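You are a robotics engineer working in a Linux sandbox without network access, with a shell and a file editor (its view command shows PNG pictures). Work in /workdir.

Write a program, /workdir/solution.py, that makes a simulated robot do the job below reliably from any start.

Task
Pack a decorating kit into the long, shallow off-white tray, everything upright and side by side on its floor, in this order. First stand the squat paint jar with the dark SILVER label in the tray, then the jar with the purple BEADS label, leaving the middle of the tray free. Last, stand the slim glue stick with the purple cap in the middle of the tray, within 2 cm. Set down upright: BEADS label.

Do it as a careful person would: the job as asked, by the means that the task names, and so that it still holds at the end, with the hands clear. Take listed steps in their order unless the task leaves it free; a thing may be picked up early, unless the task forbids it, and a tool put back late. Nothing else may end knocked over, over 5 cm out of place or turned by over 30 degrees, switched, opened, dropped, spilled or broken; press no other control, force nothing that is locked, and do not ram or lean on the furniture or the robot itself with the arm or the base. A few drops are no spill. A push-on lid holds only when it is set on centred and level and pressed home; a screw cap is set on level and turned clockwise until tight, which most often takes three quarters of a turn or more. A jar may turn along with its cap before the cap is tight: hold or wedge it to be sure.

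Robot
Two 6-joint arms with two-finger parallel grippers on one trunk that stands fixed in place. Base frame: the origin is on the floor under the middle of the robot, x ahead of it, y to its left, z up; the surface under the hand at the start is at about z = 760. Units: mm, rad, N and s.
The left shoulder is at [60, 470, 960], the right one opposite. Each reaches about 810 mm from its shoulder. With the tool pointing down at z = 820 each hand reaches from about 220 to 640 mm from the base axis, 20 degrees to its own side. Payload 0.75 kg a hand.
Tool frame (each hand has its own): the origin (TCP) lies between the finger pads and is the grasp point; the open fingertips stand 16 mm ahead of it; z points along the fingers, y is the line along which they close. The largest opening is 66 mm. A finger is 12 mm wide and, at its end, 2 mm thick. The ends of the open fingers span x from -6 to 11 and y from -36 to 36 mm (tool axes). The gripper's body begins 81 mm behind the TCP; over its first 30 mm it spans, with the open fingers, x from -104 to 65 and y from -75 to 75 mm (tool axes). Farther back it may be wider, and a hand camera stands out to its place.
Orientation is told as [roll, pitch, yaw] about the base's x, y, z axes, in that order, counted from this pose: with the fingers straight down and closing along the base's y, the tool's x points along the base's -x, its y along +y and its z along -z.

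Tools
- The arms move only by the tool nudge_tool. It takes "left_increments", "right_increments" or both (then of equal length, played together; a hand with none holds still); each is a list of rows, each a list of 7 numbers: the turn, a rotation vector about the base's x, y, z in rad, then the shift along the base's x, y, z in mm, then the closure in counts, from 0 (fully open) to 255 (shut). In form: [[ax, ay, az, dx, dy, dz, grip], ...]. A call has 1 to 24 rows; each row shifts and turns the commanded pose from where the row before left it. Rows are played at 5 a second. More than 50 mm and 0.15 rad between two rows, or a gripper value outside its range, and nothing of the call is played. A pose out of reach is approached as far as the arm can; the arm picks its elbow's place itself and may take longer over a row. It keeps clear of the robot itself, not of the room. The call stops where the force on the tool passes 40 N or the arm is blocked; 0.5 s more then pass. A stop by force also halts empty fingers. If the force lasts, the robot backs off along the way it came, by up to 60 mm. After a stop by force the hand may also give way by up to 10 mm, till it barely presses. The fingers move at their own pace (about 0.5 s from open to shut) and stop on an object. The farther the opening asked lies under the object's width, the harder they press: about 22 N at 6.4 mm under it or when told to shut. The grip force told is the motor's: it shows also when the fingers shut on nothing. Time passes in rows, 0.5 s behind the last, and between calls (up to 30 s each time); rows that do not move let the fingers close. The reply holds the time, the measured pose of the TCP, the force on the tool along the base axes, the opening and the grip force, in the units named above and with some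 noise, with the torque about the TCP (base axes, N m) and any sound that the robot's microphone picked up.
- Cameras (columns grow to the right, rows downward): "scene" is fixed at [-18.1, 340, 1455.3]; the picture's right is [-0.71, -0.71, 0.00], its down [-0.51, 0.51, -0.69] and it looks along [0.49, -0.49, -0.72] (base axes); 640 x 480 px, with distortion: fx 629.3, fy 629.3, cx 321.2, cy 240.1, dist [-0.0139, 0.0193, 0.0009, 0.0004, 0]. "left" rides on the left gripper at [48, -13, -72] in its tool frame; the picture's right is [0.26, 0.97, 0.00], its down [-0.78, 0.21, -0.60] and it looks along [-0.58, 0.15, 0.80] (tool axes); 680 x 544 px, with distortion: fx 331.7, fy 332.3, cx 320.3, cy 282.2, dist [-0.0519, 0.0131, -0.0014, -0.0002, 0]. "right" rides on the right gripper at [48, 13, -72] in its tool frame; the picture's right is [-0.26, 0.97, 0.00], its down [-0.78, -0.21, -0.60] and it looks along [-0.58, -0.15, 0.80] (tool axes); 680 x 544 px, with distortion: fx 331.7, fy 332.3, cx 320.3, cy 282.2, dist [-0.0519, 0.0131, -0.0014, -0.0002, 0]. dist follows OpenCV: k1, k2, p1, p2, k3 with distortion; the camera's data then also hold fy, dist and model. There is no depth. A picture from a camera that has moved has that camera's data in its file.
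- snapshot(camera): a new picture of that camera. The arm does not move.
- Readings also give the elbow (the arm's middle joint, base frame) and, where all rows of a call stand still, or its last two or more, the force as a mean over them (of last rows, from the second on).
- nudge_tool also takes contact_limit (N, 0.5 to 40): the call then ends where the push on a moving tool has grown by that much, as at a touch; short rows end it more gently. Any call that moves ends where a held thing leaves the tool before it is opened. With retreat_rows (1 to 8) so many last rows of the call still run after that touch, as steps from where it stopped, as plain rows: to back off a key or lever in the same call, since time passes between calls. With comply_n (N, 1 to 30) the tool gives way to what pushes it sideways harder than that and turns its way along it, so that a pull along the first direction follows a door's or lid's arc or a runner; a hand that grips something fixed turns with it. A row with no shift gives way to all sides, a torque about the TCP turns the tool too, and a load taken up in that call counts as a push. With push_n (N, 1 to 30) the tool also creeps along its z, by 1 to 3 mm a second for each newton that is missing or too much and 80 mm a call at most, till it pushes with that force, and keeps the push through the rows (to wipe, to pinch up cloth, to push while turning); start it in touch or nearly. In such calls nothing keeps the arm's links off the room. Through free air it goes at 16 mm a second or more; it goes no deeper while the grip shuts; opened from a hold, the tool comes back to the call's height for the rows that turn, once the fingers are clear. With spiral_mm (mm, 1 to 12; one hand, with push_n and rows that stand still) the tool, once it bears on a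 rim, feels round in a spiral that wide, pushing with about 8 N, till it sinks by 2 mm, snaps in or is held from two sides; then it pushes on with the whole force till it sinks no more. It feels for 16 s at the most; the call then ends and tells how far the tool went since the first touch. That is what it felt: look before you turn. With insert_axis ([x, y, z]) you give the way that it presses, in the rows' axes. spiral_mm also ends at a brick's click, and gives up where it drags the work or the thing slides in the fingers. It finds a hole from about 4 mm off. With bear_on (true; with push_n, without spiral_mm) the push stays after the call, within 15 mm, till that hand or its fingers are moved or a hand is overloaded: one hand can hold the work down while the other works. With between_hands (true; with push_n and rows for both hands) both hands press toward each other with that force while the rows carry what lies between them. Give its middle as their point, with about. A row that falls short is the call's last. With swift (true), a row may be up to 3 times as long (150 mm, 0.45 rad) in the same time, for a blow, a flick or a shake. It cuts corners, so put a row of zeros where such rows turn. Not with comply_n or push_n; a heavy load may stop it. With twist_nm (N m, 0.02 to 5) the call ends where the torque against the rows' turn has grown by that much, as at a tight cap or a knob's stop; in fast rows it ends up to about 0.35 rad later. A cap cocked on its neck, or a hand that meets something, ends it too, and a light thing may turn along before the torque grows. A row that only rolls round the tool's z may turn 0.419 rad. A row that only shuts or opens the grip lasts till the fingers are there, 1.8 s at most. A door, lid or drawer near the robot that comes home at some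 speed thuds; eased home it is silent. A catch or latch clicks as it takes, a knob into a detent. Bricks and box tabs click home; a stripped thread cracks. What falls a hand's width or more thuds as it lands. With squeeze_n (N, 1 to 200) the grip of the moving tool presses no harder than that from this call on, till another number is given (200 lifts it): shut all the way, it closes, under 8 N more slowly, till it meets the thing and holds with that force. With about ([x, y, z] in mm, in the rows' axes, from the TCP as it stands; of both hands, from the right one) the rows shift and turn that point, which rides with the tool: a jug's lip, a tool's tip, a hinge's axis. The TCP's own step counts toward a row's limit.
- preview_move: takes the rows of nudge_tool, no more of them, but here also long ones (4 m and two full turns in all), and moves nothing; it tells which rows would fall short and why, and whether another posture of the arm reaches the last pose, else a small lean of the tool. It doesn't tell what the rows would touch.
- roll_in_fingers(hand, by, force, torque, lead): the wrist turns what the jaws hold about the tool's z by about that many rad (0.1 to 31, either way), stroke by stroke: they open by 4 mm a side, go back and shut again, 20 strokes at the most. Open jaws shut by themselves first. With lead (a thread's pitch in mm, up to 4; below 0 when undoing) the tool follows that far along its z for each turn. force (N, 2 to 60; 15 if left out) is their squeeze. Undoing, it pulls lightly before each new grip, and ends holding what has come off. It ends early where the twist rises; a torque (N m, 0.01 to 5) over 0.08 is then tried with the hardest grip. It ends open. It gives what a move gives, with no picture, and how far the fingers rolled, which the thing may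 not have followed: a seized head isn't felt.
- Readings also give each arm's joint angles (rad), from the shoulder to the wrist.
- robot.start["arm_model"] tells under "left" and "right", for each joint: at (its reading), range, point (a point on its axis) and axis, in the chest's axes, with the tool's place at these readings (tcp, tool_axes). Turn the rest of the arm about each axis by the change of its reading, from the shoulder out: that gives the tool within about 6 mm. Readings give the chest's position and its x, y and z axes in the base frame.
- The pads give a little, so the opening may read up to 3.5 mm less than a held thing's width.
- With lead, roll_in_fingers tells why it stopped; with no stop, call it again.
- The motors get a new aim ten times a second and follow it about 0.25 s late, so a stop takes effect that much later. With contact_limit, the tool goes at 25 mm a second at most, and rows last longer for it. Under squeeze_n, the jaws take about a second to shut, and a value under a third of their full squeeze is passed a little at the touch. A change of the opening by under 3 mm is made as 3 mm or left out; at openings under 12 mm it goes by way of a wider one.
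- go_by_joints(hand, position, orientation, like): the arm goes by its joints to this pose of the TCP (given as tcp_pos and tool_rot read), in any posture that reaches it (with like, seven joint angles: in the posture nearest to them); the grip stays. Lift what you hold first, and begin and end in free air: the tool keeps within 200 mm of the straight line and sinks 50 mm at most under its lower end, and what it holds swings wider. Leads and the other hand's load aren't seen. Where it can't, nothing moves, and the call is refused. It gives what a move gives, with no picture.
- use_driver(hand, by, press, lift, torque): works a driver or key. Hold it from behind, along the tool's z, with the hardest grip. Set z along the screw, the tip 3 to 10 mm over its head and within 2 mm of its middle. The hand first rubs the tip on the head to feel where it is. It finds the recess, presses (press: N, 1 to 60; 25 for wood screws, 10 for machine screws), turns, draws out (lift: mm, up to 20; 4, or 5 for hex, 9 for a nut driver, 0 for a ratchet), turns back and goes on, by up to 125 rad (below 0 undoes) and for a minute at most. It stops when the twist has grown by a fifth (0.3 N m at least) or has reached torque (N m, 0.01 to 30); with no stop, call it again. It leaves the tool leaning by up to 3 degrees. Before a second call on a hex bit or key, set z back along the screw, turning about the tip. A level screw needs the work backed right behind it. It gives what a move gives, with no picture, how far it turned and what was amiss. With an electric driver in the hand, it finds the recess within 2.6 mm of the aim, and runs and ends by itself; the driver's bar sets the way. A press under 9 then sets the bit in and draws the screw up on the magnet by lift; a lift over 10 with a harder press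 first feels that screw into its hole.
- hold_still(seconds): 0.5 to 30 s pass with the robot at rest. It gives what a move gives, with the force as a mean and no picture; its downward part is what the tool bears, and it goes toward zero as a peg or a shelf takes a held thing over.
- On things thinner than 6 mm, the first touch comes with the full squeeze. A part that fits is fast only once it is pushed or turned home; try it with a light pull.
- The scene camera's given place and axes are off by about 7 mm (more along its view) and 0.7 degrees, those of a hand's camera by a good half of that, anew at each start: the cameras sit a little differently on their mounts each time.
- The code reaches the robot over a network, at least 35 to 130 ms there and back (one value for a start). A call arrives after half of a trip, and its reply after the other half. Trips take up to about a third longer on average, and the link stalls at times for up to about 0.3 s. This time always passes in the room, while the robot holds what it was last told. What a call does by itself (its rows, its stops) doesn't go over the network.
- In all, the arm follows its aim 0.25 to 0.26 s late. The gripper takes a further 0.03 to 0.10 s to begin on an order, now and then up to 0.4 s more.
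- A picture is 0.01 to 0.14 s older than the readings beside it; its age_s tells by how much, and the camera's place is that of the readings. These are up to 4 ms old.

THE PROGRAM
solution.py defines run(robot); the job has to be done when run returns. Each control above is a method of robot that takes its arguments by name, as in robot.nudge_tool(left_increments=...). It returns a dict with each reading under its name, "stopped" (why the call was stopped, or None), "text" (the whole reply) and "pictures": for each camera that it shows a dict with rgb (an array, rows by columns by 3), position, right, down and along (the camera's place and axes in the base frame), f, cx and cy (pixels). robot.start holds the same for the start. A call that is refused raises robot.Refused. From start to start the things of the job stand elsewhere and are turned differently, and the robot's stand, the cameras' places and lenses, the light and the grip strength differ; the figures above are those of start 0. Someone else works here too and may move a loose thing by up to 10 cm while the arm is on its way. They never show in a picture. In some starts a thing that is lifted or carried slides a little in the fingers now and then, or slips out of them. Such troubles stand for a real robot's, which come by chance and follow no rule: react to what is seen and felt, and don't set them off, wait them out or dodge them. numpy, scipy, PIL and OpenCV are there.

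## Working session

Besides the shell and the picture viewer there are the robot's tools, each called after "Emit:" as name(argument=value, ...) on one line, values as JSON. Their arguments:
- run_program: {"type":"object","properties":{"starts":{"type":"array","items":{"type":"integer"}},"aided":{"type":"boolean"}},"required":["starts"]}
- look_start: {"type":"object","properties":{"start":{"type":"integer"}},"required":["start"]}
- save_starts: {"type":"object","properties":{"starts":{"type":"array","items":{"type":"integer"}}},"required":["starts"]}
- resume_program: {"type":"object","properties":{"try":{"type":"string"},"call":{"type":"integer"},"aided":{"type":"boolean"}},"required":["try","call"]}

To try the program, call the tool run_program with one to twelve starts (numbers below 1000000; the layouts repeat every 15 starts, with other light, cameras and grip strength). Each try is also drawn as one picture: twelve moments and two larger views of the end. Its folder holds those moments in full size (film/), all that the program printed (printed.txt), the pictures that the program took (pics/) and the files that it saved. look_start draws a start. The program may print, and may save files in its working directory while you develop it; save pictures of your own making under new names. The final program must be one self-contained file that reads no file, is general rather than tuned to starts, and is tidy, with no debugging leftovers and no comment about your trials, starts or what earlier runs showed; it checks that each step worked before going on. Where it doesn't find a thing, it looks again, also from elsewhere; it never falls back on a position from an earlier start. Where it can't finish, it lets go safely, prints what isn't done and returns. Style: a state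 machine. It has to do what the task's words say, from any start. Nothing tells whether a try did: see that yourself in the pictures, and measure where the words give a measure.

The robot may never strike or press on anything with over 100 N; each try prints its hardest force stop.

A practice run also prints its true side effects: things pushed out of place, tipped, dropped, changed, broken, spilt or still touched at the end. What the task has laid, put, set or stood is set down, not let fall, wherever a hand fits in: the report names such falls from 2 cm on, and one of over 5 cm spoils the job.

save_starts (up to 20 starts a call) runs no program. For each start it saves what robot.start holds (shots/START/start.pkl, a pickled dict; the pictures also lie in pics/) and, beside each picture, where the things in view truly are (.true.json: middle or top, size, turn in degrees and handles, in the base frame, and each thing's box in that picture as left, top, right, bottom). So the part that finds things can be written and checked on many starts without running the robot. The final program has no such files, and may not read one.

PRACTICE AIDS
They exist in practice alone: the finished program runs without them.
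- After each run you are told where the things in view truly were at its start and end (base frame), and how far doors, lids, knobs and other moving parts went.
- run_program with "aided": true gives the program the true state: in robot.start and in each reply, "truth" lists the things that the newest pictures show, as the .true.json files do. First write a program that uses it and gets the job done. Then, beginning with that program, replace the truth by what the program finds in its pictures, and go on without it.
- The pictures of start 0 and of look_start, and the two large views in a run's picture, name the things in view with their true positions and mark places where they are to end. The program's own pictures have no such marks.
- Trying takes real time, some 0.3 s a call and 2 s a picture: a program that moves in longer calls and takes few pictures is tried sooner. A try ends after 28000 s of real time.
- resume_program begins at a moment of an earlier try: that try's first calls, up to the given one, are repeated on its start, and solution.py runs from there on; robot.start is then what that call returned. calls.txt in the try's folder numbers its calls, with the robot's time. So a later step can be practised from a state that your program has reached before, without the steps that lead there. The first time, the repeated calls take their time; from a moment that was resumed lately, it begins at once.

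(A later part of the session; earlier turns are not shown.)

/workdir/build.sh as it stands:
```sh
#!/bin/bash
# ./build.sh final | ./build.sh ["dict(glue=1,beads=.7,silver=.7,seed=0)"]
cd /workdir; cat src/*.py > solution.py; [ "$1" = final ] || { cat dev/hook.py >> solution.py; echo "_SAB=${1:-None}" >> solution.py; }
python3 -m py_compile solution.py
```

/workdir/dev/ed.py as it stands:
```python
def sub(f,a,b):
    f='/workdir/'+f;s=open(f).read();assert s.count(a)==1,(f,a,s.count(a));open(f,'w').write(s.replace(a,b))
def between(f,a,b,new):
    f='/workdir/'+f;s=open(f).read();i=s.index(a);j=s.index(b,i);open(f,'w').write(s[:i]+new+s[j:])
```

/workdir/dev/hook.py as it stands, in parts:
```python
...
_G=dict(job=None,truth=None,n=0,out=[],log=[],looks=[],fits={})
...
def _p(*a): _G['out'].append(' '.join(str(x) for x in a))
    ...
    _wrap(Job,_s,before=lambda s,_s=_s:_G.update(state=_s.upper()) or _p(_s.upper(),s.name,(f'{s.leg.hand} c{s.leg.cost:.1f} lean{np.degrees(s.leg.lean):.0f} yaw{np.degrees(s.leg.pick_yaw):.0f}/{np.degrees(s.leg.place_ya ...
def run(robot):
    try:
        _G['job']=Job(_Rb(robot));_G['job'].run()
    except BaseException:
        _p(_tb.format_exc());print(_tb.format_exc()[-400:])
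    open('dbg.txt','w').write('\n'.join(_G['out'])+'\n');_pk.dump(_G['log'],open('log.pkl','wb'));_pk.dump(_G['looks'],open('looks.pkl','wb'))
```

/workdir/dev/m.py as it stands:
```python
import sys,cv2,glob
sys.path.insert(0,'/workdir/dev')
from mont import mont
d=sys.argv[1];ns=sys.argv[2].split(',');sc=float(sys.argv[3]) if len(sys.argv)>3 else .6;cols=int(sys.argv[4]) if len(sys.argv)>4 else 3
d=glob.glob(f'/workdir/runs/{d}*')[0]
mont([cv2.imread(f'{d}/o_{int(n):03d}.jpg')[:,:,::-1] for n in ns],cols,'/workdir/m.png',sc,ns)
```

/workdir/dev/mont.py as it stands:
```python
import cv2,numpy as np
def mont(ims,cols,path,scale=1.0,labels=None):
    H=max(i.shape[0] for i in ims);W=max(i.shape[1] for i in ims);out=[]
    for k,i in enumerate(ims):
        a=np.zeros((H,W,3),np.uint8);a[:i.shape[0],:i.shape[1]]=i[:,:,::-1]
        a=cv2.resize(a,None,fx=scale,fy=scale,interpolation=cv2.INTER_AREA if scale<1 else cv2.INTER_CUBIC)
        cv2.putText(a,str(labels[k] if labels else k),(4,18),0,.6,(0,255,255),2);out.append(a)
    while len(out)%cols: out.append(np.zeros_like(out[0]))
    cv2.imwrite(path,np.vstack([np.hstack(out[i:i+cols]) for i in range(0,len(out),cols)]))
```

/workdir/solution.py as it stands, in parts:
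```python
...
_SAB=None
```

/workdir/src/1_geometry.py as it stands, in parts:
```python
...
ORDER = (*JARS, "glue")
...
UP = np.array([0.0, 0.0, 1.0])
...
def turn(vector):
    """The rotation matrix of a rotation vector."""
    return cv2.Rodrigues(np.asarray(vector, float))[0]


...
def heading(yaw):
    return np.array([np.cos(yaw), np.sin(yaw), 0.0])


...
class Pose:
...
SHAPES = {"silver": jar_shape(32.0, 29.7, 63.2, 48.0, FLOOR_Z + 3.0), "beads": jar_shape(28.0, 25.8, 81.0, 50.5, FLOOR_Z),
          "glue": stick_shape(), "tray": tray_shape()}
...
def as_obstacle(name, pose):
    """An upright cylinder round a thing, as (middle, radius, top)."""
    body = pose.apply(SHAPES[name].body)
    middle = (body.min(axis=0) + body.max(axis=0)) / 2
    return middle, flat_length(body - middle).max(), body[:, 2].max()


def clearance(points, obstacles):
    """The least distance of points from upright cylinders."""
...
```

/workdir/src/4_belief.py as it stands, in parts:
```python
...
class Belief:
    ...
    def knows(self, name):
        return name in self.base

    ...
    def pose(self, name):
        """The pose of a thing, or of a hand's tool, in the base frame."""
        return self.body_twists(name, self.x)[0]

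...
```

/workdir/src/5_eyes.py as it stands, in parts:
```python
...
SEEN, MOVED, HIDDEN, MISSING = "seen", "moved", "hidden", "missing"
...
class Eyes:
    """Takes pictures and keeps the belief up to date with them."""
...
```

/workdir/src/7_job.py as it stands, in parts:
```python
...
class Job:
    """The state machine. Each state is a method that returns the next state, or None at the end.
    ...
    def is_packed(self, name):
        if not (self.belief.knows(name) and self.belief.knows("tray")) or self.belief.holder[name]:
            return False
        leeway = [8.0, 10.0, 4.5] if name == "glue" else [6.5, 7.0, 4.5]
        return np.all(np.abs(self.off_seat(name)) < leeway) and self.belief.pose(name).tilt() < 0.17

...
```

Emit:
run_program(starts=[19,21,24,25,26,27,28,29,30,31])

```text
start 19: the program ran to its end; ended at 110 s after 88 calls; force stops 0; side effects: none; picture: runs/017_start19/film.png
truly, at the start (base frame, mm): silver paint jar middle [430.0, 240.0, 790.0], turned -90.0 degrees; emblem tray top [568.0, 122.0, 763.0], turned -147.0 degrees; bead jar middle [430.0, -60.0, 799.0], turned -90.0 degrees; glue stick middle [433.0, 32.0, 808.0], turned -92.0 degrees; bead jar lid middle [430.0, -60.0, 835.0], turned -90.0 degrees; silver paint jar lid middle [430.0, 240.0, 817.0], turned -90.0 degrees; press screw middle [600.0, -275.0, 1000.0], turned to 0.0 degrees (shut 0.0, open 1800.0); press yoke middle [615.0, -275.0, 870.0], slid to 0.0 (shut 0.0, open 60.0); emblem tray middle [568.0, 122.0, 766.0], turned -147.0 degrees; press platen middle [615.0, -275.0, 844.0], slid to -0.0 (shut 0.0, open 14.0)
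truly, at the end (base frame, mm): silver paint jar middle [528.0, 96.0, 796.0], turned -97.0 degrees; emblem tray top [568.0, 122.0, 763.0], turned -147.0 degrees; bead jar middle [610.0, 150.0, 803.0], turned -65.0 degrees; glue stick middle [572.0, 123.0, 812.0], turned -31.0 degrees; press screw middle [600.0, -275.0, 1000.0], turned to 0.0 degrees (shut 0.0, open 1800.0); press yoke middle [615.0, -275.0, 870.0], slid to 0.0 (shut 0.0, open 60.0); press platen middle [615.0, -275.0, 844.0], slid to -0.0 (shut 0.0, open 14.0); board clip middle [615.0, 614.0, 776.0], turned to -0.0 degrees (shut 0.0, open 28.0); press-out ring middle [350.0, 800.0, 775.0], turned -90.0 degrees
truly, parts that move: press screw turns from 0 (shut) to 1800 (open) degrees: 0 at the start, 0 to 0 on the way, 0 at the end; press yoke slides from 0 (shut) to 60 (open) mm: 0 at the start, 0 to 0 on the way, 0 at the end; press platen slides from 0 (shut) to 14 (open) mm: -0 at the start, -0 to -0 on the way, -0 at the end; board clip turns from 0 (shut) to 28 (open) degrees: -0 at the start, -0 to -0 on the way, -0 at the end; glue gun switch slides from 0 (shut) to 7 (open) mm: 0 at the start, 0 to 0 on the way, 0 at the end; glue gun trigger turns from 0 (shut) to 16 (open) degrees: -0 at the start, -0 to -0 on the way, -0 at the end
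The kit is packed.

start 21: the program ran to its end; ended at 133 s after 106 calls; force stops 0; side effects: none; picture: runs/017_start21/film.png
truly, at the start (base frame, mm): silver paint jar middle [430.0, 240.0, 790.0], turned -90.0 degrees; emblem tray top [571.0, 122.0, 763.0], turned 97.0 degrees; bead jar middle [430.0, -60.0, 799.0], turned -90.0 degrees; glue stick middle [420.0, 55.0, 808.0], turned 4.0 degrees; bead jar lid middle [430.0, -60.0, 835.0], turned -90.0 degrees; silver paint jar lid middle [430.0, 240.0, 817.0], turned -90.0 degrees; emblem tray middle [571.0, 122.0, 766.0], turned 97.0 degrees; press screw middle [600.0, -275.0, 1000.0], turned to 0.0 degrees (shut 0.0, open 1800.0); press yoke middle [615.0, -275.0, 870.0], slid to 0.0 (shut 0.0, open 60.0); press platen middle [615.0, -275.0, 844.0], slid to -0.0 (shut 0.0, open 14.0); glue jar lid middle [725.0, 65.0, 817.0], turned -80.0 degrees; glue brush middle [751.0, -34.0, 848.0], turned 60.0 degrees; glue brush pot middle [735.0, -25.0, 802.0], turned -90.0 degrees; glue jar middle [725.0, 65.0, 790.0], turned -80.0 degrees; iron weight middle [745.0, -125.0, 796.0], turned -90.0 degrees
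truly, at the end (base frame, mm): silver paint jar middle [564.0, 172.0, 797.0], turned -90.0 degrees; emblem tray top [570.0, 124.0, 763.0], turned 97.0 degrees; bead jar middle [576.0, 74.0, 803.0], turned -73.0 degrees; glue stick middle [571.0, 121.0, 812.0], turned -27.0 degrees; press screw middle [600.0, -275.0, 1000.0], turned to 0.0 degrees (shut 0.0, open 1800.0); press yoke middle [615.0, -275.0, 870.0], slid to 0.0 (shut 0.0, open 60.0); press platen middle [615.0, -275.0, 844.0], slid to -0.0 (shut 0.0, open 14.0); silver paint jar lid middle [564.0, 171.0, 824.0], turned -90.0 degrees; board clip middle [615.0, 614.0, 776.0], turned to -0.0 degrees (shut 0.0, open 28.0); press-out ring middle [350.0, 800.0, 775.0], turned -90.0 degrees
truly, parts that move: press screw turns from 0 (shut) to 1800 (open) degrees: 0 at the start, 0 to 0 on the way, 0 at the end; press yoke slides from 0 (shut) to 60 (open) mm: 0 at the start, 0 to 0 on the way, 0 at the end; press platen slides from 0 (shut) to 14 (open) mm: -0 at the start, -0 to -0 on the way, -0 at the end; board clip turns from 0 (shut) to 28 (open) degrees: -0 at the start, -0 to -0 on the way, -0 at the end; glue gun switch slides from 0 (shut) to 7 (open) mm: 0 at the start, 0 to 0 on the way, 0 at the end; glue gun trigger turns from 0 (shut) to 16 (open) degrees: -0 at the start, -0 to -0 on the way, -0 at the end; hot-melt stick slides from 0 (shut) to 64 (open) mm: 0 at the start, 0 to 0 on the way, 0 at the end
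A move ended early: stopped in row 5 (left hand): the held thing left the tool; the commanded pose is now the measured one
Lost hold of the BEADS jar; looking for it.
The kit is packed.

start 24: the program ran to its end; ended at 108 s after 91 calls; force stops 0; side effects: none; picture: runs/017_start24/film.png
truly, at the start (base frame, mm): silver paint jar middle [430.0, 190.0, 790.0], turned -90.0 degrees; emblem tray top [543.0, 23.0, 763.0], turned -35.0 degrees; bead jar middle [430.0, -110.0, 799.0], turned -90.0 degrees; glue stick middle [423.0, -19.0, 808.0], turned -15.0 degrees; bead jar lid middle [430.0, -110.0, 835.0], turned -90.0 degrees; silver paint jar lid middle [430.0, 190.0, 817.0], turned -90.0 degrees; press screw middle [600.0, -325.0, 1000.0], turned to 0.0 degrees (shut 0.0, open 1800.0); press yoke middle [615.0, -325.0, 870.0], slid to 0.0 (shut 0.0, open 60.0); press platen middle [615.0, -325.0, 844.0], slid to -0.0 (shut 0.0, open 14.0); emblem tray middle [543.0, 23.0, 766.0], turned -35.0 degrees; glue brush middle [751.0, -84.0, 848.0], turned 60.0 degrees; glue brush pot middle [735.0, -75.0, 802.0], turned -90.0 degrees; iron weight middle [745.0, -175.0, 796.0], turned -90.0 degrees; glue jar lid middle [725.0, 15.0, 817.0], turned -80.0 degrees; glue jar middle [725.0, 15.0, 790.0], turned -80.0 degrees
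truly, at the end (base frame, mm): silver paint jar middle [504.0, 49.0, 796.0], turned -95.0 degrees; emblem tray top [543.0, 23.0, 763.0], turned -35.0 degrees; bead jar middle [583.0, -6.0, 803.0], turned -62.0 degrees; glue stick middle [546.0, 23.0, 812.0], turned -5.0 degrees; press screw middle [600.0, -325.0, 1000.0], turned to 0.0 degrees (shut 0.0, open 1800.0); press yoke middle [615.0, -325.0, 870.0], slid to 0.0 (shut 0.0, open 60.0); press platen middle [615.0, -325.0, 844.0], slid to -0.0 (shut 0.0, open 14.0)
truly, parts that move: press screw turns from 0 (shut) to 1800 (open) degrees: 0 at the start, 0 to 0 on the way, 0 at the end; press yoke slides from 0 (shut) to 60 (open) mm: 0 at the start, 0 to 0 on the way, 0 at the end; press platen slides from 0 (shut) to 14 (open) mm: -0 at the start, -0 to -0 on the way, -0 at the end; glue gun switch slides from 0 (shut) to 7 (open) mm: 0 at the start, 0 to 0 on the way, 0 at the end; glue gun trigger turns from 0 (shut) to 16 (open) degrees: -0 at the start, -0 to -0 on the way, -0 at the end; board clip turns from 0 (shut) to 28 (open) degrees: -0 at the start, -0 to -0 on the way, -0 at the end
The kit is packed.

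start 25: the program ran to its end; ended at 124 s after 106 calls; force stops 0; side effects: none; picture: runs/017_start25/film.png
truly, at the start (base frame, mm): silver paint jar middle [430.0, 240.0, 790.0], turned -90.0 degrees; emblem tray top [576.0, 134.0, 763.0], turned -10.0 degrees; bead jar middle [430.0, -60.0, 799.0], turned -90.0 degrees; glue stick middle [470.0, 24.0, 808.0], turned -27.0 degrees; bead jar lid middle [430.0, -60.0, 835.0], turned -90.0 degrees; silver paint jar lid middle [430.0, 240.0, 817.0], turned -90.0 degrees; press screw middle [600.0, -275.0, 1000.0], turned to 0.0 degrees (shut 0.0, open 1800.0); press yoke middle [615.0, -275.0, 870.0], slid to 0.0 (shut 0.0, open 60.0); press platen middle [615.0, -275.0, 844.0], slid to -0.0 (shut 0.0, open 14.0); emblem tray middle [576.0, 134.0, 766.0], turned -10.0 degrees; glue brush middle [751.0, -34.0, 848.0], turned 60.0 degrees; glue brush pot middle [735.0, -25.0, 802.0], turned -90.0 degrees; glue jar lid middle [725.0, 65.0, 817.0], turned -80.0 degrees; iron weight middle [745.0, -125.0, 796.0], turned -90.0 degrees
truly, at the end (base frame, mm): silver paint jar middle [529.0, 142.0, 796.0], turned -90.0 degrees; emblem tray top [576.0, 134.0, 763.0], turned -10.0 degrees; bead jar middle [626.0, 125.0, 803.0], turned -81.0 degrees; glue stick middle [579.0, 133.0, 812.0], turned 3.0 degrees; press screw middle [600.0, -275.0, 1000.0], turned to 0.0 degrees (shut 0.0, open 1800.0); press yoke middle [615.0, -275.0, 870.0], slid to 0.0 (shut 0.0, open 60.0); press platen middle [615.0, -275.0, 844.0], slid to -0.0 (shut 0.0, open 14.0); silver paint jar lid middle [530.0, 142.0, 823.0], turned -90.0 degrees; board clip middle [615.0, 614.0, 776.0], turned to -0.0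 degrees (shut 0.0, open 28.0)
truly, parts that move: press screw turns from 0 (shut) to 1800 (open) degrees: 0 at the start, 0 to 0 on the way, 0 at the end; press yoke slides from 0 (shut) to 60 (open) mm: 0 at the start, 0 to 0 on the way, 0 at the end; press platen slides from 0 (shut) to 14 (open) mm: -0 at the start, -0 to -0 on the way, -0 at the end; board clip turns from 0 (shut) to 28 (open) degrees: -0 at the start, -0 to -0 on the way, -0 at the end; glue gun switch slides from 0 (shut) to 7 (open) mm: 0 at the start, 0 to 0 on the way, 0 at the end
A move ended early: stopped in row 5 (left hand): the held thing left the tool; the commanded pose is now the measured one
Lost hold of the SILVER jar; looking for it.
The kit is packed.

start 26: the program ran to its end; ended at 113 s after 86 calls; force stops 0; side effects: none; picture: runs/017_start26/film.png
truly, at the start (base frame, mm): silver paint jar middle [430.0, 190.0, 790.0], turned -90.0 degrees; emblem tray top [553.0, -19.0, 763.0], turned 60.0 degrees; bead jar middle [430.0, -110.0, 799.0], turned -90.0 degrees; glue stick middle [300.0, 78.0, 808.0], turned -84.0 degrees; bead jar lid middle [430.0, -110.0, 835.0], turned -90.0 degrees; silver paint jar lid middle [430.0, 190.0, 817.0], turned -90.0 degrees; press screw middle [600.0, -325.0, 1000.0], turned to 0.0 degrees (shut 0.0, open 1800.0); emblem tray middle [553.0, -19.0, 766.0], turned 60.0 degrees; press yoke middle [615.0, -325.0, 870.0], slid to 0.0 (shut 0.0, open 60.0); press platen middle [615.0, -325.0, 844.0], slid to -0.0 (shut 0.0, open 14.0)
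truly, at the end (base frame, mm): silver paint jar middle [576.0, 19.0, 796.0], turned -63.0 degrees; emblem tray top [553.0, -19.0, 763.0], turned 60.0 degrees; bead jar middle [529.0, -62.0, 803.0], turned -94.0 degrees; glue stick middle [553.0, -25.0, 812.0], turned -94.0 degrees; press screw middle [600.0, -325.0, 1000.0], turned to 0.0 degrees (shut 0.0, open 1800.0); press yoke middle [615.0, -325.0, 870.0], slid to 0.0 (shut 0.0, open 60.0); press platen middle [615.0, -325.0, 844.0], slid to -0.0 (shut 0.0, open 14.0)
truly, parts that move: press screw turns from 0 (shut) to 1800 (open) degrees: 0 at the start, 0 to 0 on the way, 0 at the end; press yoke slides from 0 (shut) to 60 (open) mm: 0 at the start, 0 to 0 on the way, 0 at the end; press platen slides from 0 (shut) to 14 (open) mm: -0 at the start, -0 to -0 on the way, -0 at the end; board clip turns from 0 (shut) to 28 (open) degrees: -0 at the start, -0 to -0 on the way, -0 at the end; glue gun switch slides from 0 (shut) to 7 (open) mm: 0 at the start, 0 to 0 on the way, 0 at the end; glue gun trigger turns from 0 (shut) to 16 (open) degrees: -0 at the start, -0 to -0 on the way, -0 at the end
The kit is packed.

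start 27: the program ran to its end; ended at 137 s after 110 calls; force stops 0; side effects: none; picture: runs/017_start27/film.png
truly, at the start (base frame, mm): silver paint jar middle [430.0, 790.0, 790.0], turned -90.0 degrees; emblem tray top [578.0, 636.0, 763.0], turned 56.0 degrees; bead jar middle [430.0, 490.0, 799.0], turned -90.0 degrees; glue stick middle [269.0, 680.0, 808.0], turned 60.0 degrees; bead jar lid middle [430.0, 490.0, 835.0], turned -90.0 degrees; press screw middle [600.0, 275.0, 1000.0], turned to 0.0 degrees (shut 0.0, open 1800.0); press yoke middle [615.0, 275.0, 870.0], slid to 0.0 (shut 0.0, open 60.0); press platen middle [615.0, 275.0, 844.0], slid to -0.0 (shut 0.0, open 14.0); emblem tray middle [578.0, 636.0, 766.0], turned 56.0 degrees
truly, at the end (base frame, mm): silver paint jar middle [605.0, 679.0, 795.0], turned -112.0 degrees; emblem tray top [578.0, 637.0, 763.0], turned 56.0 degrees; bead jar middle [549.0, 596.0, 803.0], turned -79.0 degrees; glue stick middle [577.0, 634.0, 812.0], turned 65.0 degrees; press screw middle [600.0, 275.0, 1000.0], turned to 0.0 degrees (shut 0.0, open 1800.0); bead jar lid middle [549.0, 596.0, 839.0], turned -79.0 degrees; press yoke middle [615.0, 275.0, 870.0], slid to 0.0 (shut 0.0, open 60.0); press platen middle [615.0, 275.0, 844.0], slid to -0.0 (shut 0.0, open 14.0); emblem tray middle [578.0, 637.0, 766.0], turned 56.0 degrees; silver paint jar lid middle [604.0, 678.0, 822.0], turned -112.0 degrees
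truly, parts that move: press screw turns from 0 (shut) to 1800 (open) degrees: 0 at the start, 0 to 0 on the way, 0 at the end; press yoke slides from 0 (shut) to 60 (open) mm: 0 at the start, 0 to 0 on the way, 0 at the end; press platen slides from 0 (shut) to 14 (open) mm: -0 at the start, -0 to -0 on the way, -0 at the end; board clip turns from 0 (shut) to 28 (open) degrees: -0 at the start, -0 to -0 on the way, -0 at the end; glue gun switch slides from 0 (shut) to 7 (open) mm: 0 at the start, 0 to 0 on the way, 0 at the end
A move ended early: stopped in row 5 (left hand): the held thing left the tool; the commanded pose is now the measured one
Lost hold of the SILVER jar; looking for it.
The kit is packed.

start 28: the program ran to its end; ended at 138 s after 111 calls; force stops 0; side effects: none; picture: runs/017_start28/film.png
truly, at the start (base frame, mm): silver paint jar middle [430.0, 190.0, 790.0], turned -90.0 degrees; emblem tray top [539.0, -1.0, 763.0], turned -114.0 degrees; bead jar middle [430.0, -110.0, 799.0], turned -90.0 degrees; glue stick middle [350.0, 64.0, 808.0], turned -66.0 degrees; bead jar lid middle [430.0, -110.0, 835.0], turned -90.0 degrees; silver paint jar lid middle [430.0, 190.0, 817.0], turned -90.0 degrees; press screw middle [600.0, -325.0, 1000.0], turned to 0.0 degrees (shut 0.0, open 1800.0); press yoke middle [615.0, -325.0, 870.0], slid to 0.0 (shut 0.0, open 60.0); emblem tray middle [539.0, -1.0, 766.0], turned -114.0 degrees; press platen middle [615.0, -325.0, 844.0], slid to -0.0 (shut 0.0, open 14.0)
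truly, at the end (base frame, mm): silver paint jar middle [559.0, 44.0, 796.0], turned -87.0 degrees; emblem tray top [540.0, -1.0, 763.0], turned -114.0 degrees; bead jar middle [520.0, -48.0, 803.0], turned -92.0 degrees; glue stick middle [537.0, -6.0, 812.0], turned -69.0 degrees; press screw middle [600.0, -325.0, 1000.0], turned to 0.0 degrees (shut 0.0, open 1800.0); press yoke middle [615.0, -325.0, 870.0], slid to 0.0 (shut 0.0, open 60.0); press platen middle [615.0, -325.0, 844.0], slid to -0.0 (shut 0.0, open 14.0); press-out ring middle [350.0, 750.0, 775.0], turned -90.0 degrees; board clip middle [615.0, 564.0, 776.0], turned to -0.0 degrees (shut 0.0, open 28.0)
truly, parts that move: press screw turns from 0 (shut) to 1800 (open) degrees: 0 at the start, 0 to 0 on the way, 0 at the end; press yoke slides from 0 (shut) to 60 (open) mm: 0 at the start, 0 to 0 on the way, 0 at the end; press platen slides from 0 (shut) to 14 (open) mm: -0 at the start, -0 to -0 on the way, -0 at the end; board clip turns from 0 (shut) to 28 (open) degrees: -0 at the start, -0 to -0 on the way, -0 at the end; glue gun switch slides from 0 (shut) to 7 (open) mm: 0 at the start, 0 to 0 on the way, 0 at the end; glue gun trigger turns from 0 (shut) to 16 (open) degrees: -0 at the start, -0 to -0 on the way, -0 at the end
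A move ended early: stopped in row 5 (left hand): the held thing left the tool; the commanded pose is now the measured one
Lost hold of the SILVER jar; looking for it.
The kit is packed.

start 29: the program ran to its end; ended at 121 s after 99 calls; force stops 0; side effects: none; picture: runs/017_start29/film.png
truly, at the start (base frame, mm): silver paint jar middle [430.0, 190.0, 790.0], turned -90.0 degrees; emblem tray top [527.0, -77.0, 763.0], turned -81.0 degrees; bead jar middle [430.0, -110.0, 799.0], turned -90.0 degrees; glue stick middle [475.0, 118.0, 808.0], turned 174.0 degrees; silver paint jar lid middle [430.0, 190.0, 817.0], turned -90.0 degrees; bead jar lid middle [430.0, -110.0, 835.0], turned -90.0 degrees; press screw middle [600.0, -325.0, 1000.0], turned to 0.0 degrees (shut 0.0, open 1800.0); emblem tray middle [527.0, -77.0, 766.0], turned -81.0 degrees; press yoke middle [615.0, -325.0, 870.0], slid to 0.0 (shut 0.0, open 60.0); press platen middle [615.0, -325.0, 844.0], slid to -0.0 (shut 0.0, open 14.0)
truly, at the end (base frame, mm): silver paint jar middle [520.0, -32.0, 795.0], turned -70.0 degrees; bead jar middle [534.0, -129.0, 803.0], turned -99.0 degrees; glue stick middle [530.0, -82.0, 812.0], turned -130.0 degrees; press screw middle [600.0, -325.0, 1000.0], turned to 0.0 degrees (shut 0.0, open 1800.0); press yoke middle [615.0, -325.0, 870.0], slid to 0.0 (shut 0.0, open 60.0); press platen middle [615.0, -325.0, 844.0], slid to -0.0 (shut 0.0, open 14.0); bead jar lid middle [534.0, -129.0, 839.0], turned -99.0 degrees
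truly, parts that move: press screw turns from 0 (shut) to 1800 (open) degrees: 0 at the start, 0 to 0 on the way, 0 at the end; press yoke slides from 0 (shut) to 60 (open) mm: 0 at the start, 0 to 0 on the way, 0 at the end; press platen slides from 0 (shut) to 14 (open) mm: -0 at the start, -0 to -0 on the way, -0 at the end; board clip turns from 0 (shut) to 28 (open) degrees: -0 at the start, -0 to -0 on the way, -0 at the end; glue gun switch slides from 0 (shut) to 7 (open) mm: 0 at the start, 0 to 0 on the way, 0 at the end; hot-melt stick slides from 0 (shut) to 64 (open) mm: 0 at the start, 0 to 0 on the way, 0 at the end
The kit is packed.

start 30: the program ran to its end; ended at 116 s after 92 calls; force stops 0; side effects: none; picture: runs/017_start30/film.png
truly, at the start (base frame, mm): silver paint jar middle [430.0, 190.0, 790.0], turned -90.0 degrees; emblem tray top [476.0, 39.0, 763.0], turned -73.0 degrees; bead jar middle [430.0, -110.0, 799.0], turned -90.0 degrees; glue stick middle [334.0, 77.0, 808.0], turned -71.0 degrees; silver paint jar lid middle [430.0, 190.0, 817.0], turned -90.0 degrees; bead jar lid middle [430.0, -110.0, 835.0], turned -90.0 degrees; emblem tray middle [476.0, 39.0, 766.0], turned -73.0 degrees; press screw middle [600.0, -325.0, 1000.0], turned to 0.0 degrees (shut 0.0, open 1800.0); glue jar lid middle [725.0, 15.0, 817.0], turned -80.0 degrees; press yoke middle [615.0, -325.0, 870.0], slid to 0.0 (shut 0.0, open 60.0)
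truly, at the end (base frame, mm): silver paint jar middle [460.0, 84.0, 797.0], turned -96.0 degrees; emblem tray top [475.0, 37.0, 763.0], turned -72.0 degrees; bead jar middle [491.0, -13.0, 803.0], turned -87.0 degrees; glue stick middle [477.0, 34.0, 812.0], turned -77.0 degrees; press screw middle [600.0, -325.0, 1000.0], turned to 0.0 degrees (shut 0.0, open 1800.0); press yoke middle [615.0, -325.0, 870.0], slid to 0.0 (shut 0.0, open 60.0); press platen middle [615.0, -325.0, 844.0], slid to -0.0 (shut 0.0, open 14.0); silver paint jar lid middle [460.0, 83.0, 824.0], turned -96.0 degrees
truly, parts that move: press screw turns from 0 (shut) to 1800 (open) degrees: 0 at the start, 0 to 0 on the way, 0 at the end; press yoke slides from 0 (shut) to 60 (open) mm: 0 at the start, 0 to 0 on the way, 0 at the end; board clip turns from 0 (shut) to 28 (open) degrees: -0 at the start, -0 to -0 on the way, -0 at the end; press platen slides from 0 (shut) to 14 (open) mm: -0 at the start, -0 to -0 on the way, -0 at the end; glue gun switch slides from 0 (shut) to 7 (open) mm: 0 at the start, 0 to 0 on the way, 0 at the end; hot-melt stick slides from 0 (shut) to 64 (open) mm: 0 at the start, 0 to 0 on the way, 0 at the end; glue gun trigger turns from 0 (shut) to 16 (open) degrees: -0 at the start, -0 to -0 on the way, -0 at the end
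The kit is packed.

start 31: the program ran to its end; ended at 111 s after 90 calls; force stops 0; side effects: none; picture: runs/017_start31/film.png
truly, at the start (base frame, mm): silver paint jar middle [430.0, 190.0, 790.0], turned -90.0 degrees; emblem tray top [549.0, 83.0, 763.0], turned 69.0 degrees; bead jar middle [430.0, -110.0, 799.0], turned -90.0 degrees; glue stick middle [366.0, 11.0, 808.0], turned -1.0 degrees; bead jar lid middle [430.0, -110.0, 835.0], turned -90.0 degrees; silver paint jar lid middle [430.0, 190.0, 817.0], turned -90.0 degrees; press screw middle [600.0, -325.0, 1000.0], turned to 0.0 degrees (shut 0.0, open 1800.0); emblem tray middle [549.0, 83.0, 766.0], turned 69.0 degrees; press yoke middle [615.0, -325.0, 870.0], slid to 0.0 (shut 0.0, open 60.0); press platen middle [615.0, -325.0, 844.0], slid to -0.0 (shut 0.0, open 14.0); glue jar lid middle [725.0, 15.0, 817.0], turned -80.0 degrees; glue brush middle [751.0, -84.0, 848.0], turned 60.0 degrees
truly, at the end (base frame, mm): silver paint jar middle [567.0, 127.0, 796.0], turned -88.0 degrees; emblem tray top [550.0, 83.0, 763.0], turned 68.0 degrees; bead jar middle [531.0, 36.0, 803.0], turned -75.0 degrees; glue stick middle [549.0, 80.0, 812.0], turned -28.0 degrees; press screw middle [600.0, -325.0, 1000.0], turned to 0.0 degrees (shut 0.0, open 1800.0); press yoke middle [615.0, -325.0, 870.0], slid to 0.0 (shut 0.0, open 60.0); press platen middle [615.0, -325.0, 844.0], slid to -0.0 (shut 0.0, open 14.0); silver paint jar lid middle [564.0, 128.0, 823.0], turned -88.0 degrees
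truly, parts that move: press screw turns from 0 (shut) to 1800 (open) degrees: 0 at the start, 0 to 0 on the way, 0 at the end; press yoke slides from 0 (shut) to 60 (open) mm: 0 at the start, 0 to 0 on the way, 0 at the end; press platen slides from 0 (shut) to 14 (open) mm: -0 at the start, -0 to -0 on the way, -0 at the end; board clip turns from 0 (shut) to 28 (open) degrees: -0 at the start, -0 to -0 on the way, -0 at the end; glue gun switch slides from 0 (shut) to 7 (open) mm: 0 at the start, 0 to 0 on the way, 0 at the end
The kit is packed.
```

```bash
cd /workdir; cp solution.py dev/v23_dev.py; python3 dev/s.py 017
```

```text
start19  Sl15:glchdR(-48,0,7)w Bl30:glchdR(51,1,6)w Gl25:glchdR(5,-1,5)w?g IF
start21  Sl15:glchdR(50,1,7)w Bl30:gl[RECOVER]w{43 bmo}?b Bl30:glchdR(-50,-0,3)w Gl25:glchdR(-3,-0,5)w?g IF
      #38 STOPPED stopped in row 5 (left hand): SLIP gaps 0.0 66.1
start24  Sl20:glchdR(47,-1,8)w Br40:glchdR(-49,0,3)w Gl30:glchdR(-3,-2,4)w?g IF
start25  Sl8:gl[RECOVER]w{19 smo}?s Sl8:glchdR(47,-0,6)w Bl30:glchdR(-50,1,4)w Gl20:glchdR(-3,0,4)w?g IF
      #14 STOPPED stopped in row 5 (left hand): SLIP gaps 0.0 66.1
start26  Sl40:glchdR(48,1,7)w Br20:glchdR(-50,-0,4)w Gr30:glch{78S tmi}dR(-5,-2,5)w IF
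start27  Sl8:glc[RECOVER]w{22 smo}?s Sl15:glchdR(48,1,5)w Bl8:glchdR(-51,1,4)w Gl15:gl{88 gmo}chdR(-1,-0,4)w IF
      #17 STOPPED stopped in row 5 (left hand): SLIP gaps 0.0 66.0
start28  Sl20:gl[RECOVER]w{20 smo}?s Sl25:glchdR(49,-2,8)w Br20:glchdR(-51,-0,5)w Gr30:gl{88 gmo}c{91 gmo}chdR(-4,-1,5)w IF
      #15 STOPPED stopped in row 5 (left hand): SLIP gaps 0.0 66.0
start29  Sl30:glc{19S tmo}chdR(45,3,6)w Br15:glchdR(-51,1,4)w Gr45:glc{78 gmo}chdR(-4,-2,5)w IF
start30 ?b{5S bmo}!b Sl8:glchdR(50,-1,8)w Br20:glchdR(-54,1,4)w Gl15:glchdR(-5,-0,4)w IF
start31  Sl20:glchdR(49,-2,7)w Bl35:glchdR(-50,0,4)w Gl25:glchdR(-4,1,4)w IF
```

View /workdir/runs/017_start27/film.png

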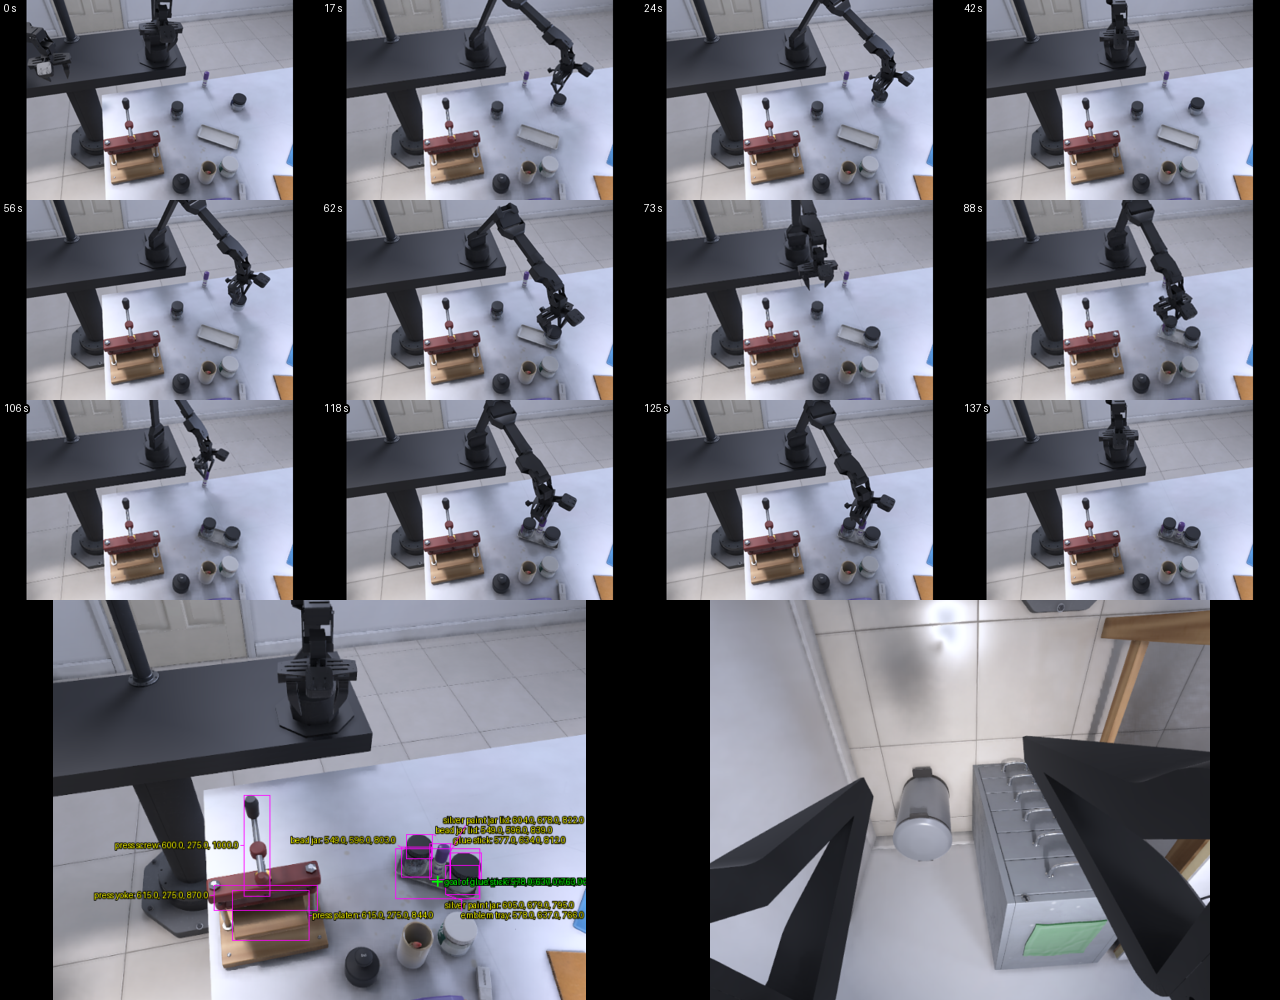

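```bash
cd /workdir && sed -n 1,48p runs/017_start29/dbg.txt | cut -c1-200; grep -n -B6 -A4 '#78 look' runs/017_start26/dbg.txt | cut -c1-200; python3 dev/m.py 017_start29 8,16,18,19,21,23 0.8 3
```

```text
SURVEY silver 
SEARCH silver []
SCOUT silver []
PLAN silver 
APPROACH silver left c3.8 lean30 yaw-69/-48 spotNone
   #2 move r [ 307.2 -432.7 1020. ] err(r,t,z) [-3.  -0.1  3.8] lead [ -2 -20   3   2 -15  -3]
   #4 move l [398.5 228.8 910.4] err(r,t,z) [-0.5 -0.3 -0.5] lead [-5  1 -1  4  1 -2]
   #5 look l s:seen(0.77/34/2) g:seen(0.95/40/1)  inhand[-2.2 21.1 91.5] gap65.9 intray[268.   55.2   0. ] tilt0.0  
   #6 move l [410.4 222.1 875.7] err(r,t,z) [1.3 1.5 0.1] lead [ -2  -5  -5  18 -12 -13]
   #7 look l s:seen(0.78/43/1) g:seen(0.96/47/0)  inhand[ 0.2 -1.1 59.6] gap65.9 intray[267.2  55.1   0. ] tilt0.0  
   #8 move l [416.8 209.9 849.7] err(r,t,z) [ 0.4  1.1 -0.7] lead [  3  -6 -10   3  -4  -4]
   #9 look l s:seen(0.77/51/1) g:seen(0.87/48/0)  inhand[-0.8 -0.7 29. ] gap65.9 intray[266.9  55.    0. ] tilt0.0  
GRASP silver 
   #10 move l [422.5 196.3 823.8] err(r,t,z) [-2.3  0.6  0.9] lead [  5   2 -15   7  -7  -3]
   #11 look l s:seen(0.71/49/2) g:seen(0.83/55/0)  inhand[-1.   0.7  1.6] gap65.9 intray[266.9  54.8   0. ] tilt0.0  
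LIFT silver 
   #13 look l s:seen(1.00/46/0) g:seen(0.84/55/2)  inhand[-0.8  0.   1.3] gap57.8 intray[267.4  55.6   0.2] tilt0.2  
   #14 move l [422.  197.5 856.6] err(r,t,z) [-1.9 -0.  -1.6] lead [  0 -38 -16  16   4 -16]
   #15 look S b:seen(0.99/23/0) g:seen(0.74/17/0) t:seen(0.57/32/0)  inhand[-0.8  0.   1.3] gap57.8 intray[269.8  57.4  30.4] tilt0.6  
   #16 look l s:seen(1.00/46/0) g:seen(0.66/27/0)  inhand[-0.8  0.   1.3] gap57.8 intray[270.   57.4  30.2] tilt0.7  
CARRY silver 
   #17 move l [510.9 -11.2 860.5] err(r,t,z) [-1.5 -1.5 -7.4] lead [  0 -10 -17  -2   3   8]
   #18 look l s:seen(0.88/53/0) t:hidd(0.99/45/0)  inhand[-0.8  0.   1.3] gap57.8 intray[48.9  2.8 28.6] tilt0.7  
   #19 look S g:seen(0.74/17/0) t:move(0.81/19/0)  inhand[-0.8  0.   1.3] gap57.8 intray[59.2  2.8 28.6] tilt0.7  
CARRY silver 
   #20 move l [512.3 -21.8 860.5] err(r,t,z) [-1.2 -1.8 -7.6] lead [  5 -19   3  -2 -16   3]
   #21 look l s:seen(0.90/54/0) t:seen(0.96/64/2)  inhand[-0.7  0.1  1.3] gap57.8 intray[50.7  3.4 28.4] tilt1.1  
HOVER silver 
   #22 move l [516.2 -25.1 849.5] err(r,t,z) [ 0.8 -1.6  1.8] lead [  5 -19  11  -2 -14   3]
   #23 look l s:seen(0.73/46/0) t:seen(0.86/54/3)  inhand[-0.7  0.   1.3] gap57.8 intray[42.9 -0.3 25.8] tilt1.2  
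   #24 trim {0: -3.8} got [ -4   0   7  18   0 -18]
   #25 trim {0: -4.6, 4: -4.9} got [ -5   0   0  17   2 -19]
   #26 trim {0: -4.0, 4: -6.6} got [ -4   1   3  14 -19 -14]
   #27 trim {0: -3.4, 4: 7.8} got [ -1   0   4  16  14 -15]
   #28 trim {0: -6.9, 4: -7.5} got [ -7   0   0  14  -7 -13]
   #29 look l s:seen(0.79/49/0) t:seen(0.93/59/5)  inhand[-0.7  0.   1.3] gap57.8 intray[43.9 -0.5 22.6] tilt2.5  
LOWER silver 
   #30 dip 28 got [ 0 28 -4 10 -4 -8]  inhand[-0.7  0.   1.3] gap57.8 intray[45.3  2.6  5.9] tilt2.5
   #31 look l s:seen(1.00/59/0)  inhand[-0.7  0.   1.3] gap57.8 intray[45.3  2.6  5.9] tilt2.5  
RELEASE silver 
WITHDRAW silver 
   #33 move l [501.4  -7.9 860.4] err(r,t,z) [ -2.   -0.5 -12.3] lead [  1 -56   5  -3  -5   5]
   #34 move l [484.6  16.6 912.5] err(r,t,z) [ 0.3 -0.6 -1.4] lead [  0 -57  10  -3  -6   2]
   #35 look l s:seen(0.88/46/3) b:seen(0.76/47/4) t:seen(0.95/107/1)  inhand[-5.7  6.3 96.3] gap65.9 intray[45.2  0.6  5.9] tilt2.7  
SEARCH silver []
SCOUT silver []
PLAN silver 
APPROACH beads right c0.0 lean15 yaw45/36 spotNone
96-   #73 look S s:seen(0.90/12/0) t:hidd(0.44/12/0)  inhand[ 1.2 -0.1 -2.3] gap23.4 intray[-2.9  3.6 33.9] tilt1.9  
97-HOVER glue 
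98-   #74 move r [552.1 -17.7 875.7] err(r,t,z) [ 0.1  0.1 -0.9] lead [ -3   0 -28  -7  10   6]
99-   #75 look r b:seen(0.97/85/3) g:seen(0.70/47/1)  inhand[ 1.4 -0.1 -2.6] gap23.4 intray[ 1.5 -2.  25.2] tilt2.3  
100-   #76 look S s:seen(0.88/12/0) t:hidd(0.43/13/0)  inhand[ 1.4 -0.1 -2.6] gap23.4 intray[ 1.5 -2.  25.2] tilt2.3  
101-   #77 look r b:seen(0.99/80/0) g:seen(0.71/48/0)  inhand[ 1.5 -0.1 -2.5] gap23.4 intray[ 1.7 -2.  25.2] tilt2.4  
102:   #78 look S s:seen(0.90/12/0) t:miss(0.41/11/0)  inhand[ 1.5 -0.1 -2.5] gap23.4 intray[ 1.7 -2.  25.2] tilt2.4  
103-LOWER glue 
104-   #79 dip 37 got [ 0 33 -3 -5 -5  0]  inhand[ 1.5 -0.1 -2.5] gap23.4 intray[-2.4 -2.   4.6] tilt1.0
105-   #80 look r g:seen(0.61/25/0)  inhand[ 1.5  0.  -2.6] gap23.4 intray[-4.8 -1.5  4.7] tilt0.6  
106-RELEASE glue [ WARN:0@0.014] global loadsave.cpp:275 findDecoder imread_('/workdir/runs/017_start29/o_008.jpg'): can't open/read file: check file path/integrity
Traceback (most recent call last):
  File "/workdir/dev/m.py", line 6, in <module>
    mont([cv2.imread(f'{d}/o_{int(n):03d}.jpg')[:,:,::-1] for n in ns],cols,'/workdir/m.png',sc,ns)
          ~~~~~~~~~~~~~~~~~~~~~~~~~~~~~~~~~~~~~^^^^^^^^^^
TypeError: 'NoneType' object is not subscriptable
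```

```bash
cd /workdir && python3 - <<'E'
import sys;sys.path.insert(0,'dev')
from ed import *
sub('dev/hook.py','def run(robot):','''_oplan,_olook=Job.plan,Eyes.look
def _plan(s):
    if _SAB and _SAB.get('shift'):
        rng=_G.setdefault('rng2',np.random.default_rng(int(abs(1000*np.sum(s.robot.start['left_tcp_pos'])))+_SAB.get('seed',0)))
        name=next((n for n in ORDER if not s.is_packed(n)),None);B=s.belief
        if name and name not in _G.setdefault('shifted',set()) and rng.random()<_SAB['shift']:
            _G['shifted'].add(name)
            what=[name] if rng.random()<_SAB.get('own',.65) else ['tray']+[n for n in ORDER if s.is_packed(n)]
            late=int(rng.integers(0,3)) if what==[name] else 0
            for _ in range(200):
                d=heading(rng.uniform(0,6.283))*rng.uniform(75 if late>1 else 30,100)
                others=[as_obstacle(n,B.pose(n)) for n in SHAPES if n not in what and B.knows(n)]
                if clearance((B.pose(what[0]).p+d-50*UP)[None],others)>SHAPES[what[0]].radius*.8 and 250<(B.pose(what[0]).p+d)[0]<600: break
            c=B.pose(what[0]).p;R=turn(rng.uniform(-.3,.3)*UP*(what!=[name]))
            for n in what: B.base[n]=Pose(R,c+d-R@c)@B.base[n]
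            _G['blind']=(what,late);_p('   TEXT SHIFT',what,-d,'late',late)
    return _oplan(s)
def _blindlook(s,camera,doubtful,skip):
    what,late=_G.get('blind',([],0))
    if late:
        _G['blind']=(what,late-1);r=_olook(s,camera,doubtful,set(skip)|set(what));r.update(dict.fromkeys(what,SEEN));return r
    return _olook(s,camera,doubtful,skip)
_plan.__name__='plan';Job.plan,Eyes.look=_plan,_blindlook
def run(robot):''')
E
./build.sh "dict(shift=1,seed=0)"
```

```text
(no output)
```

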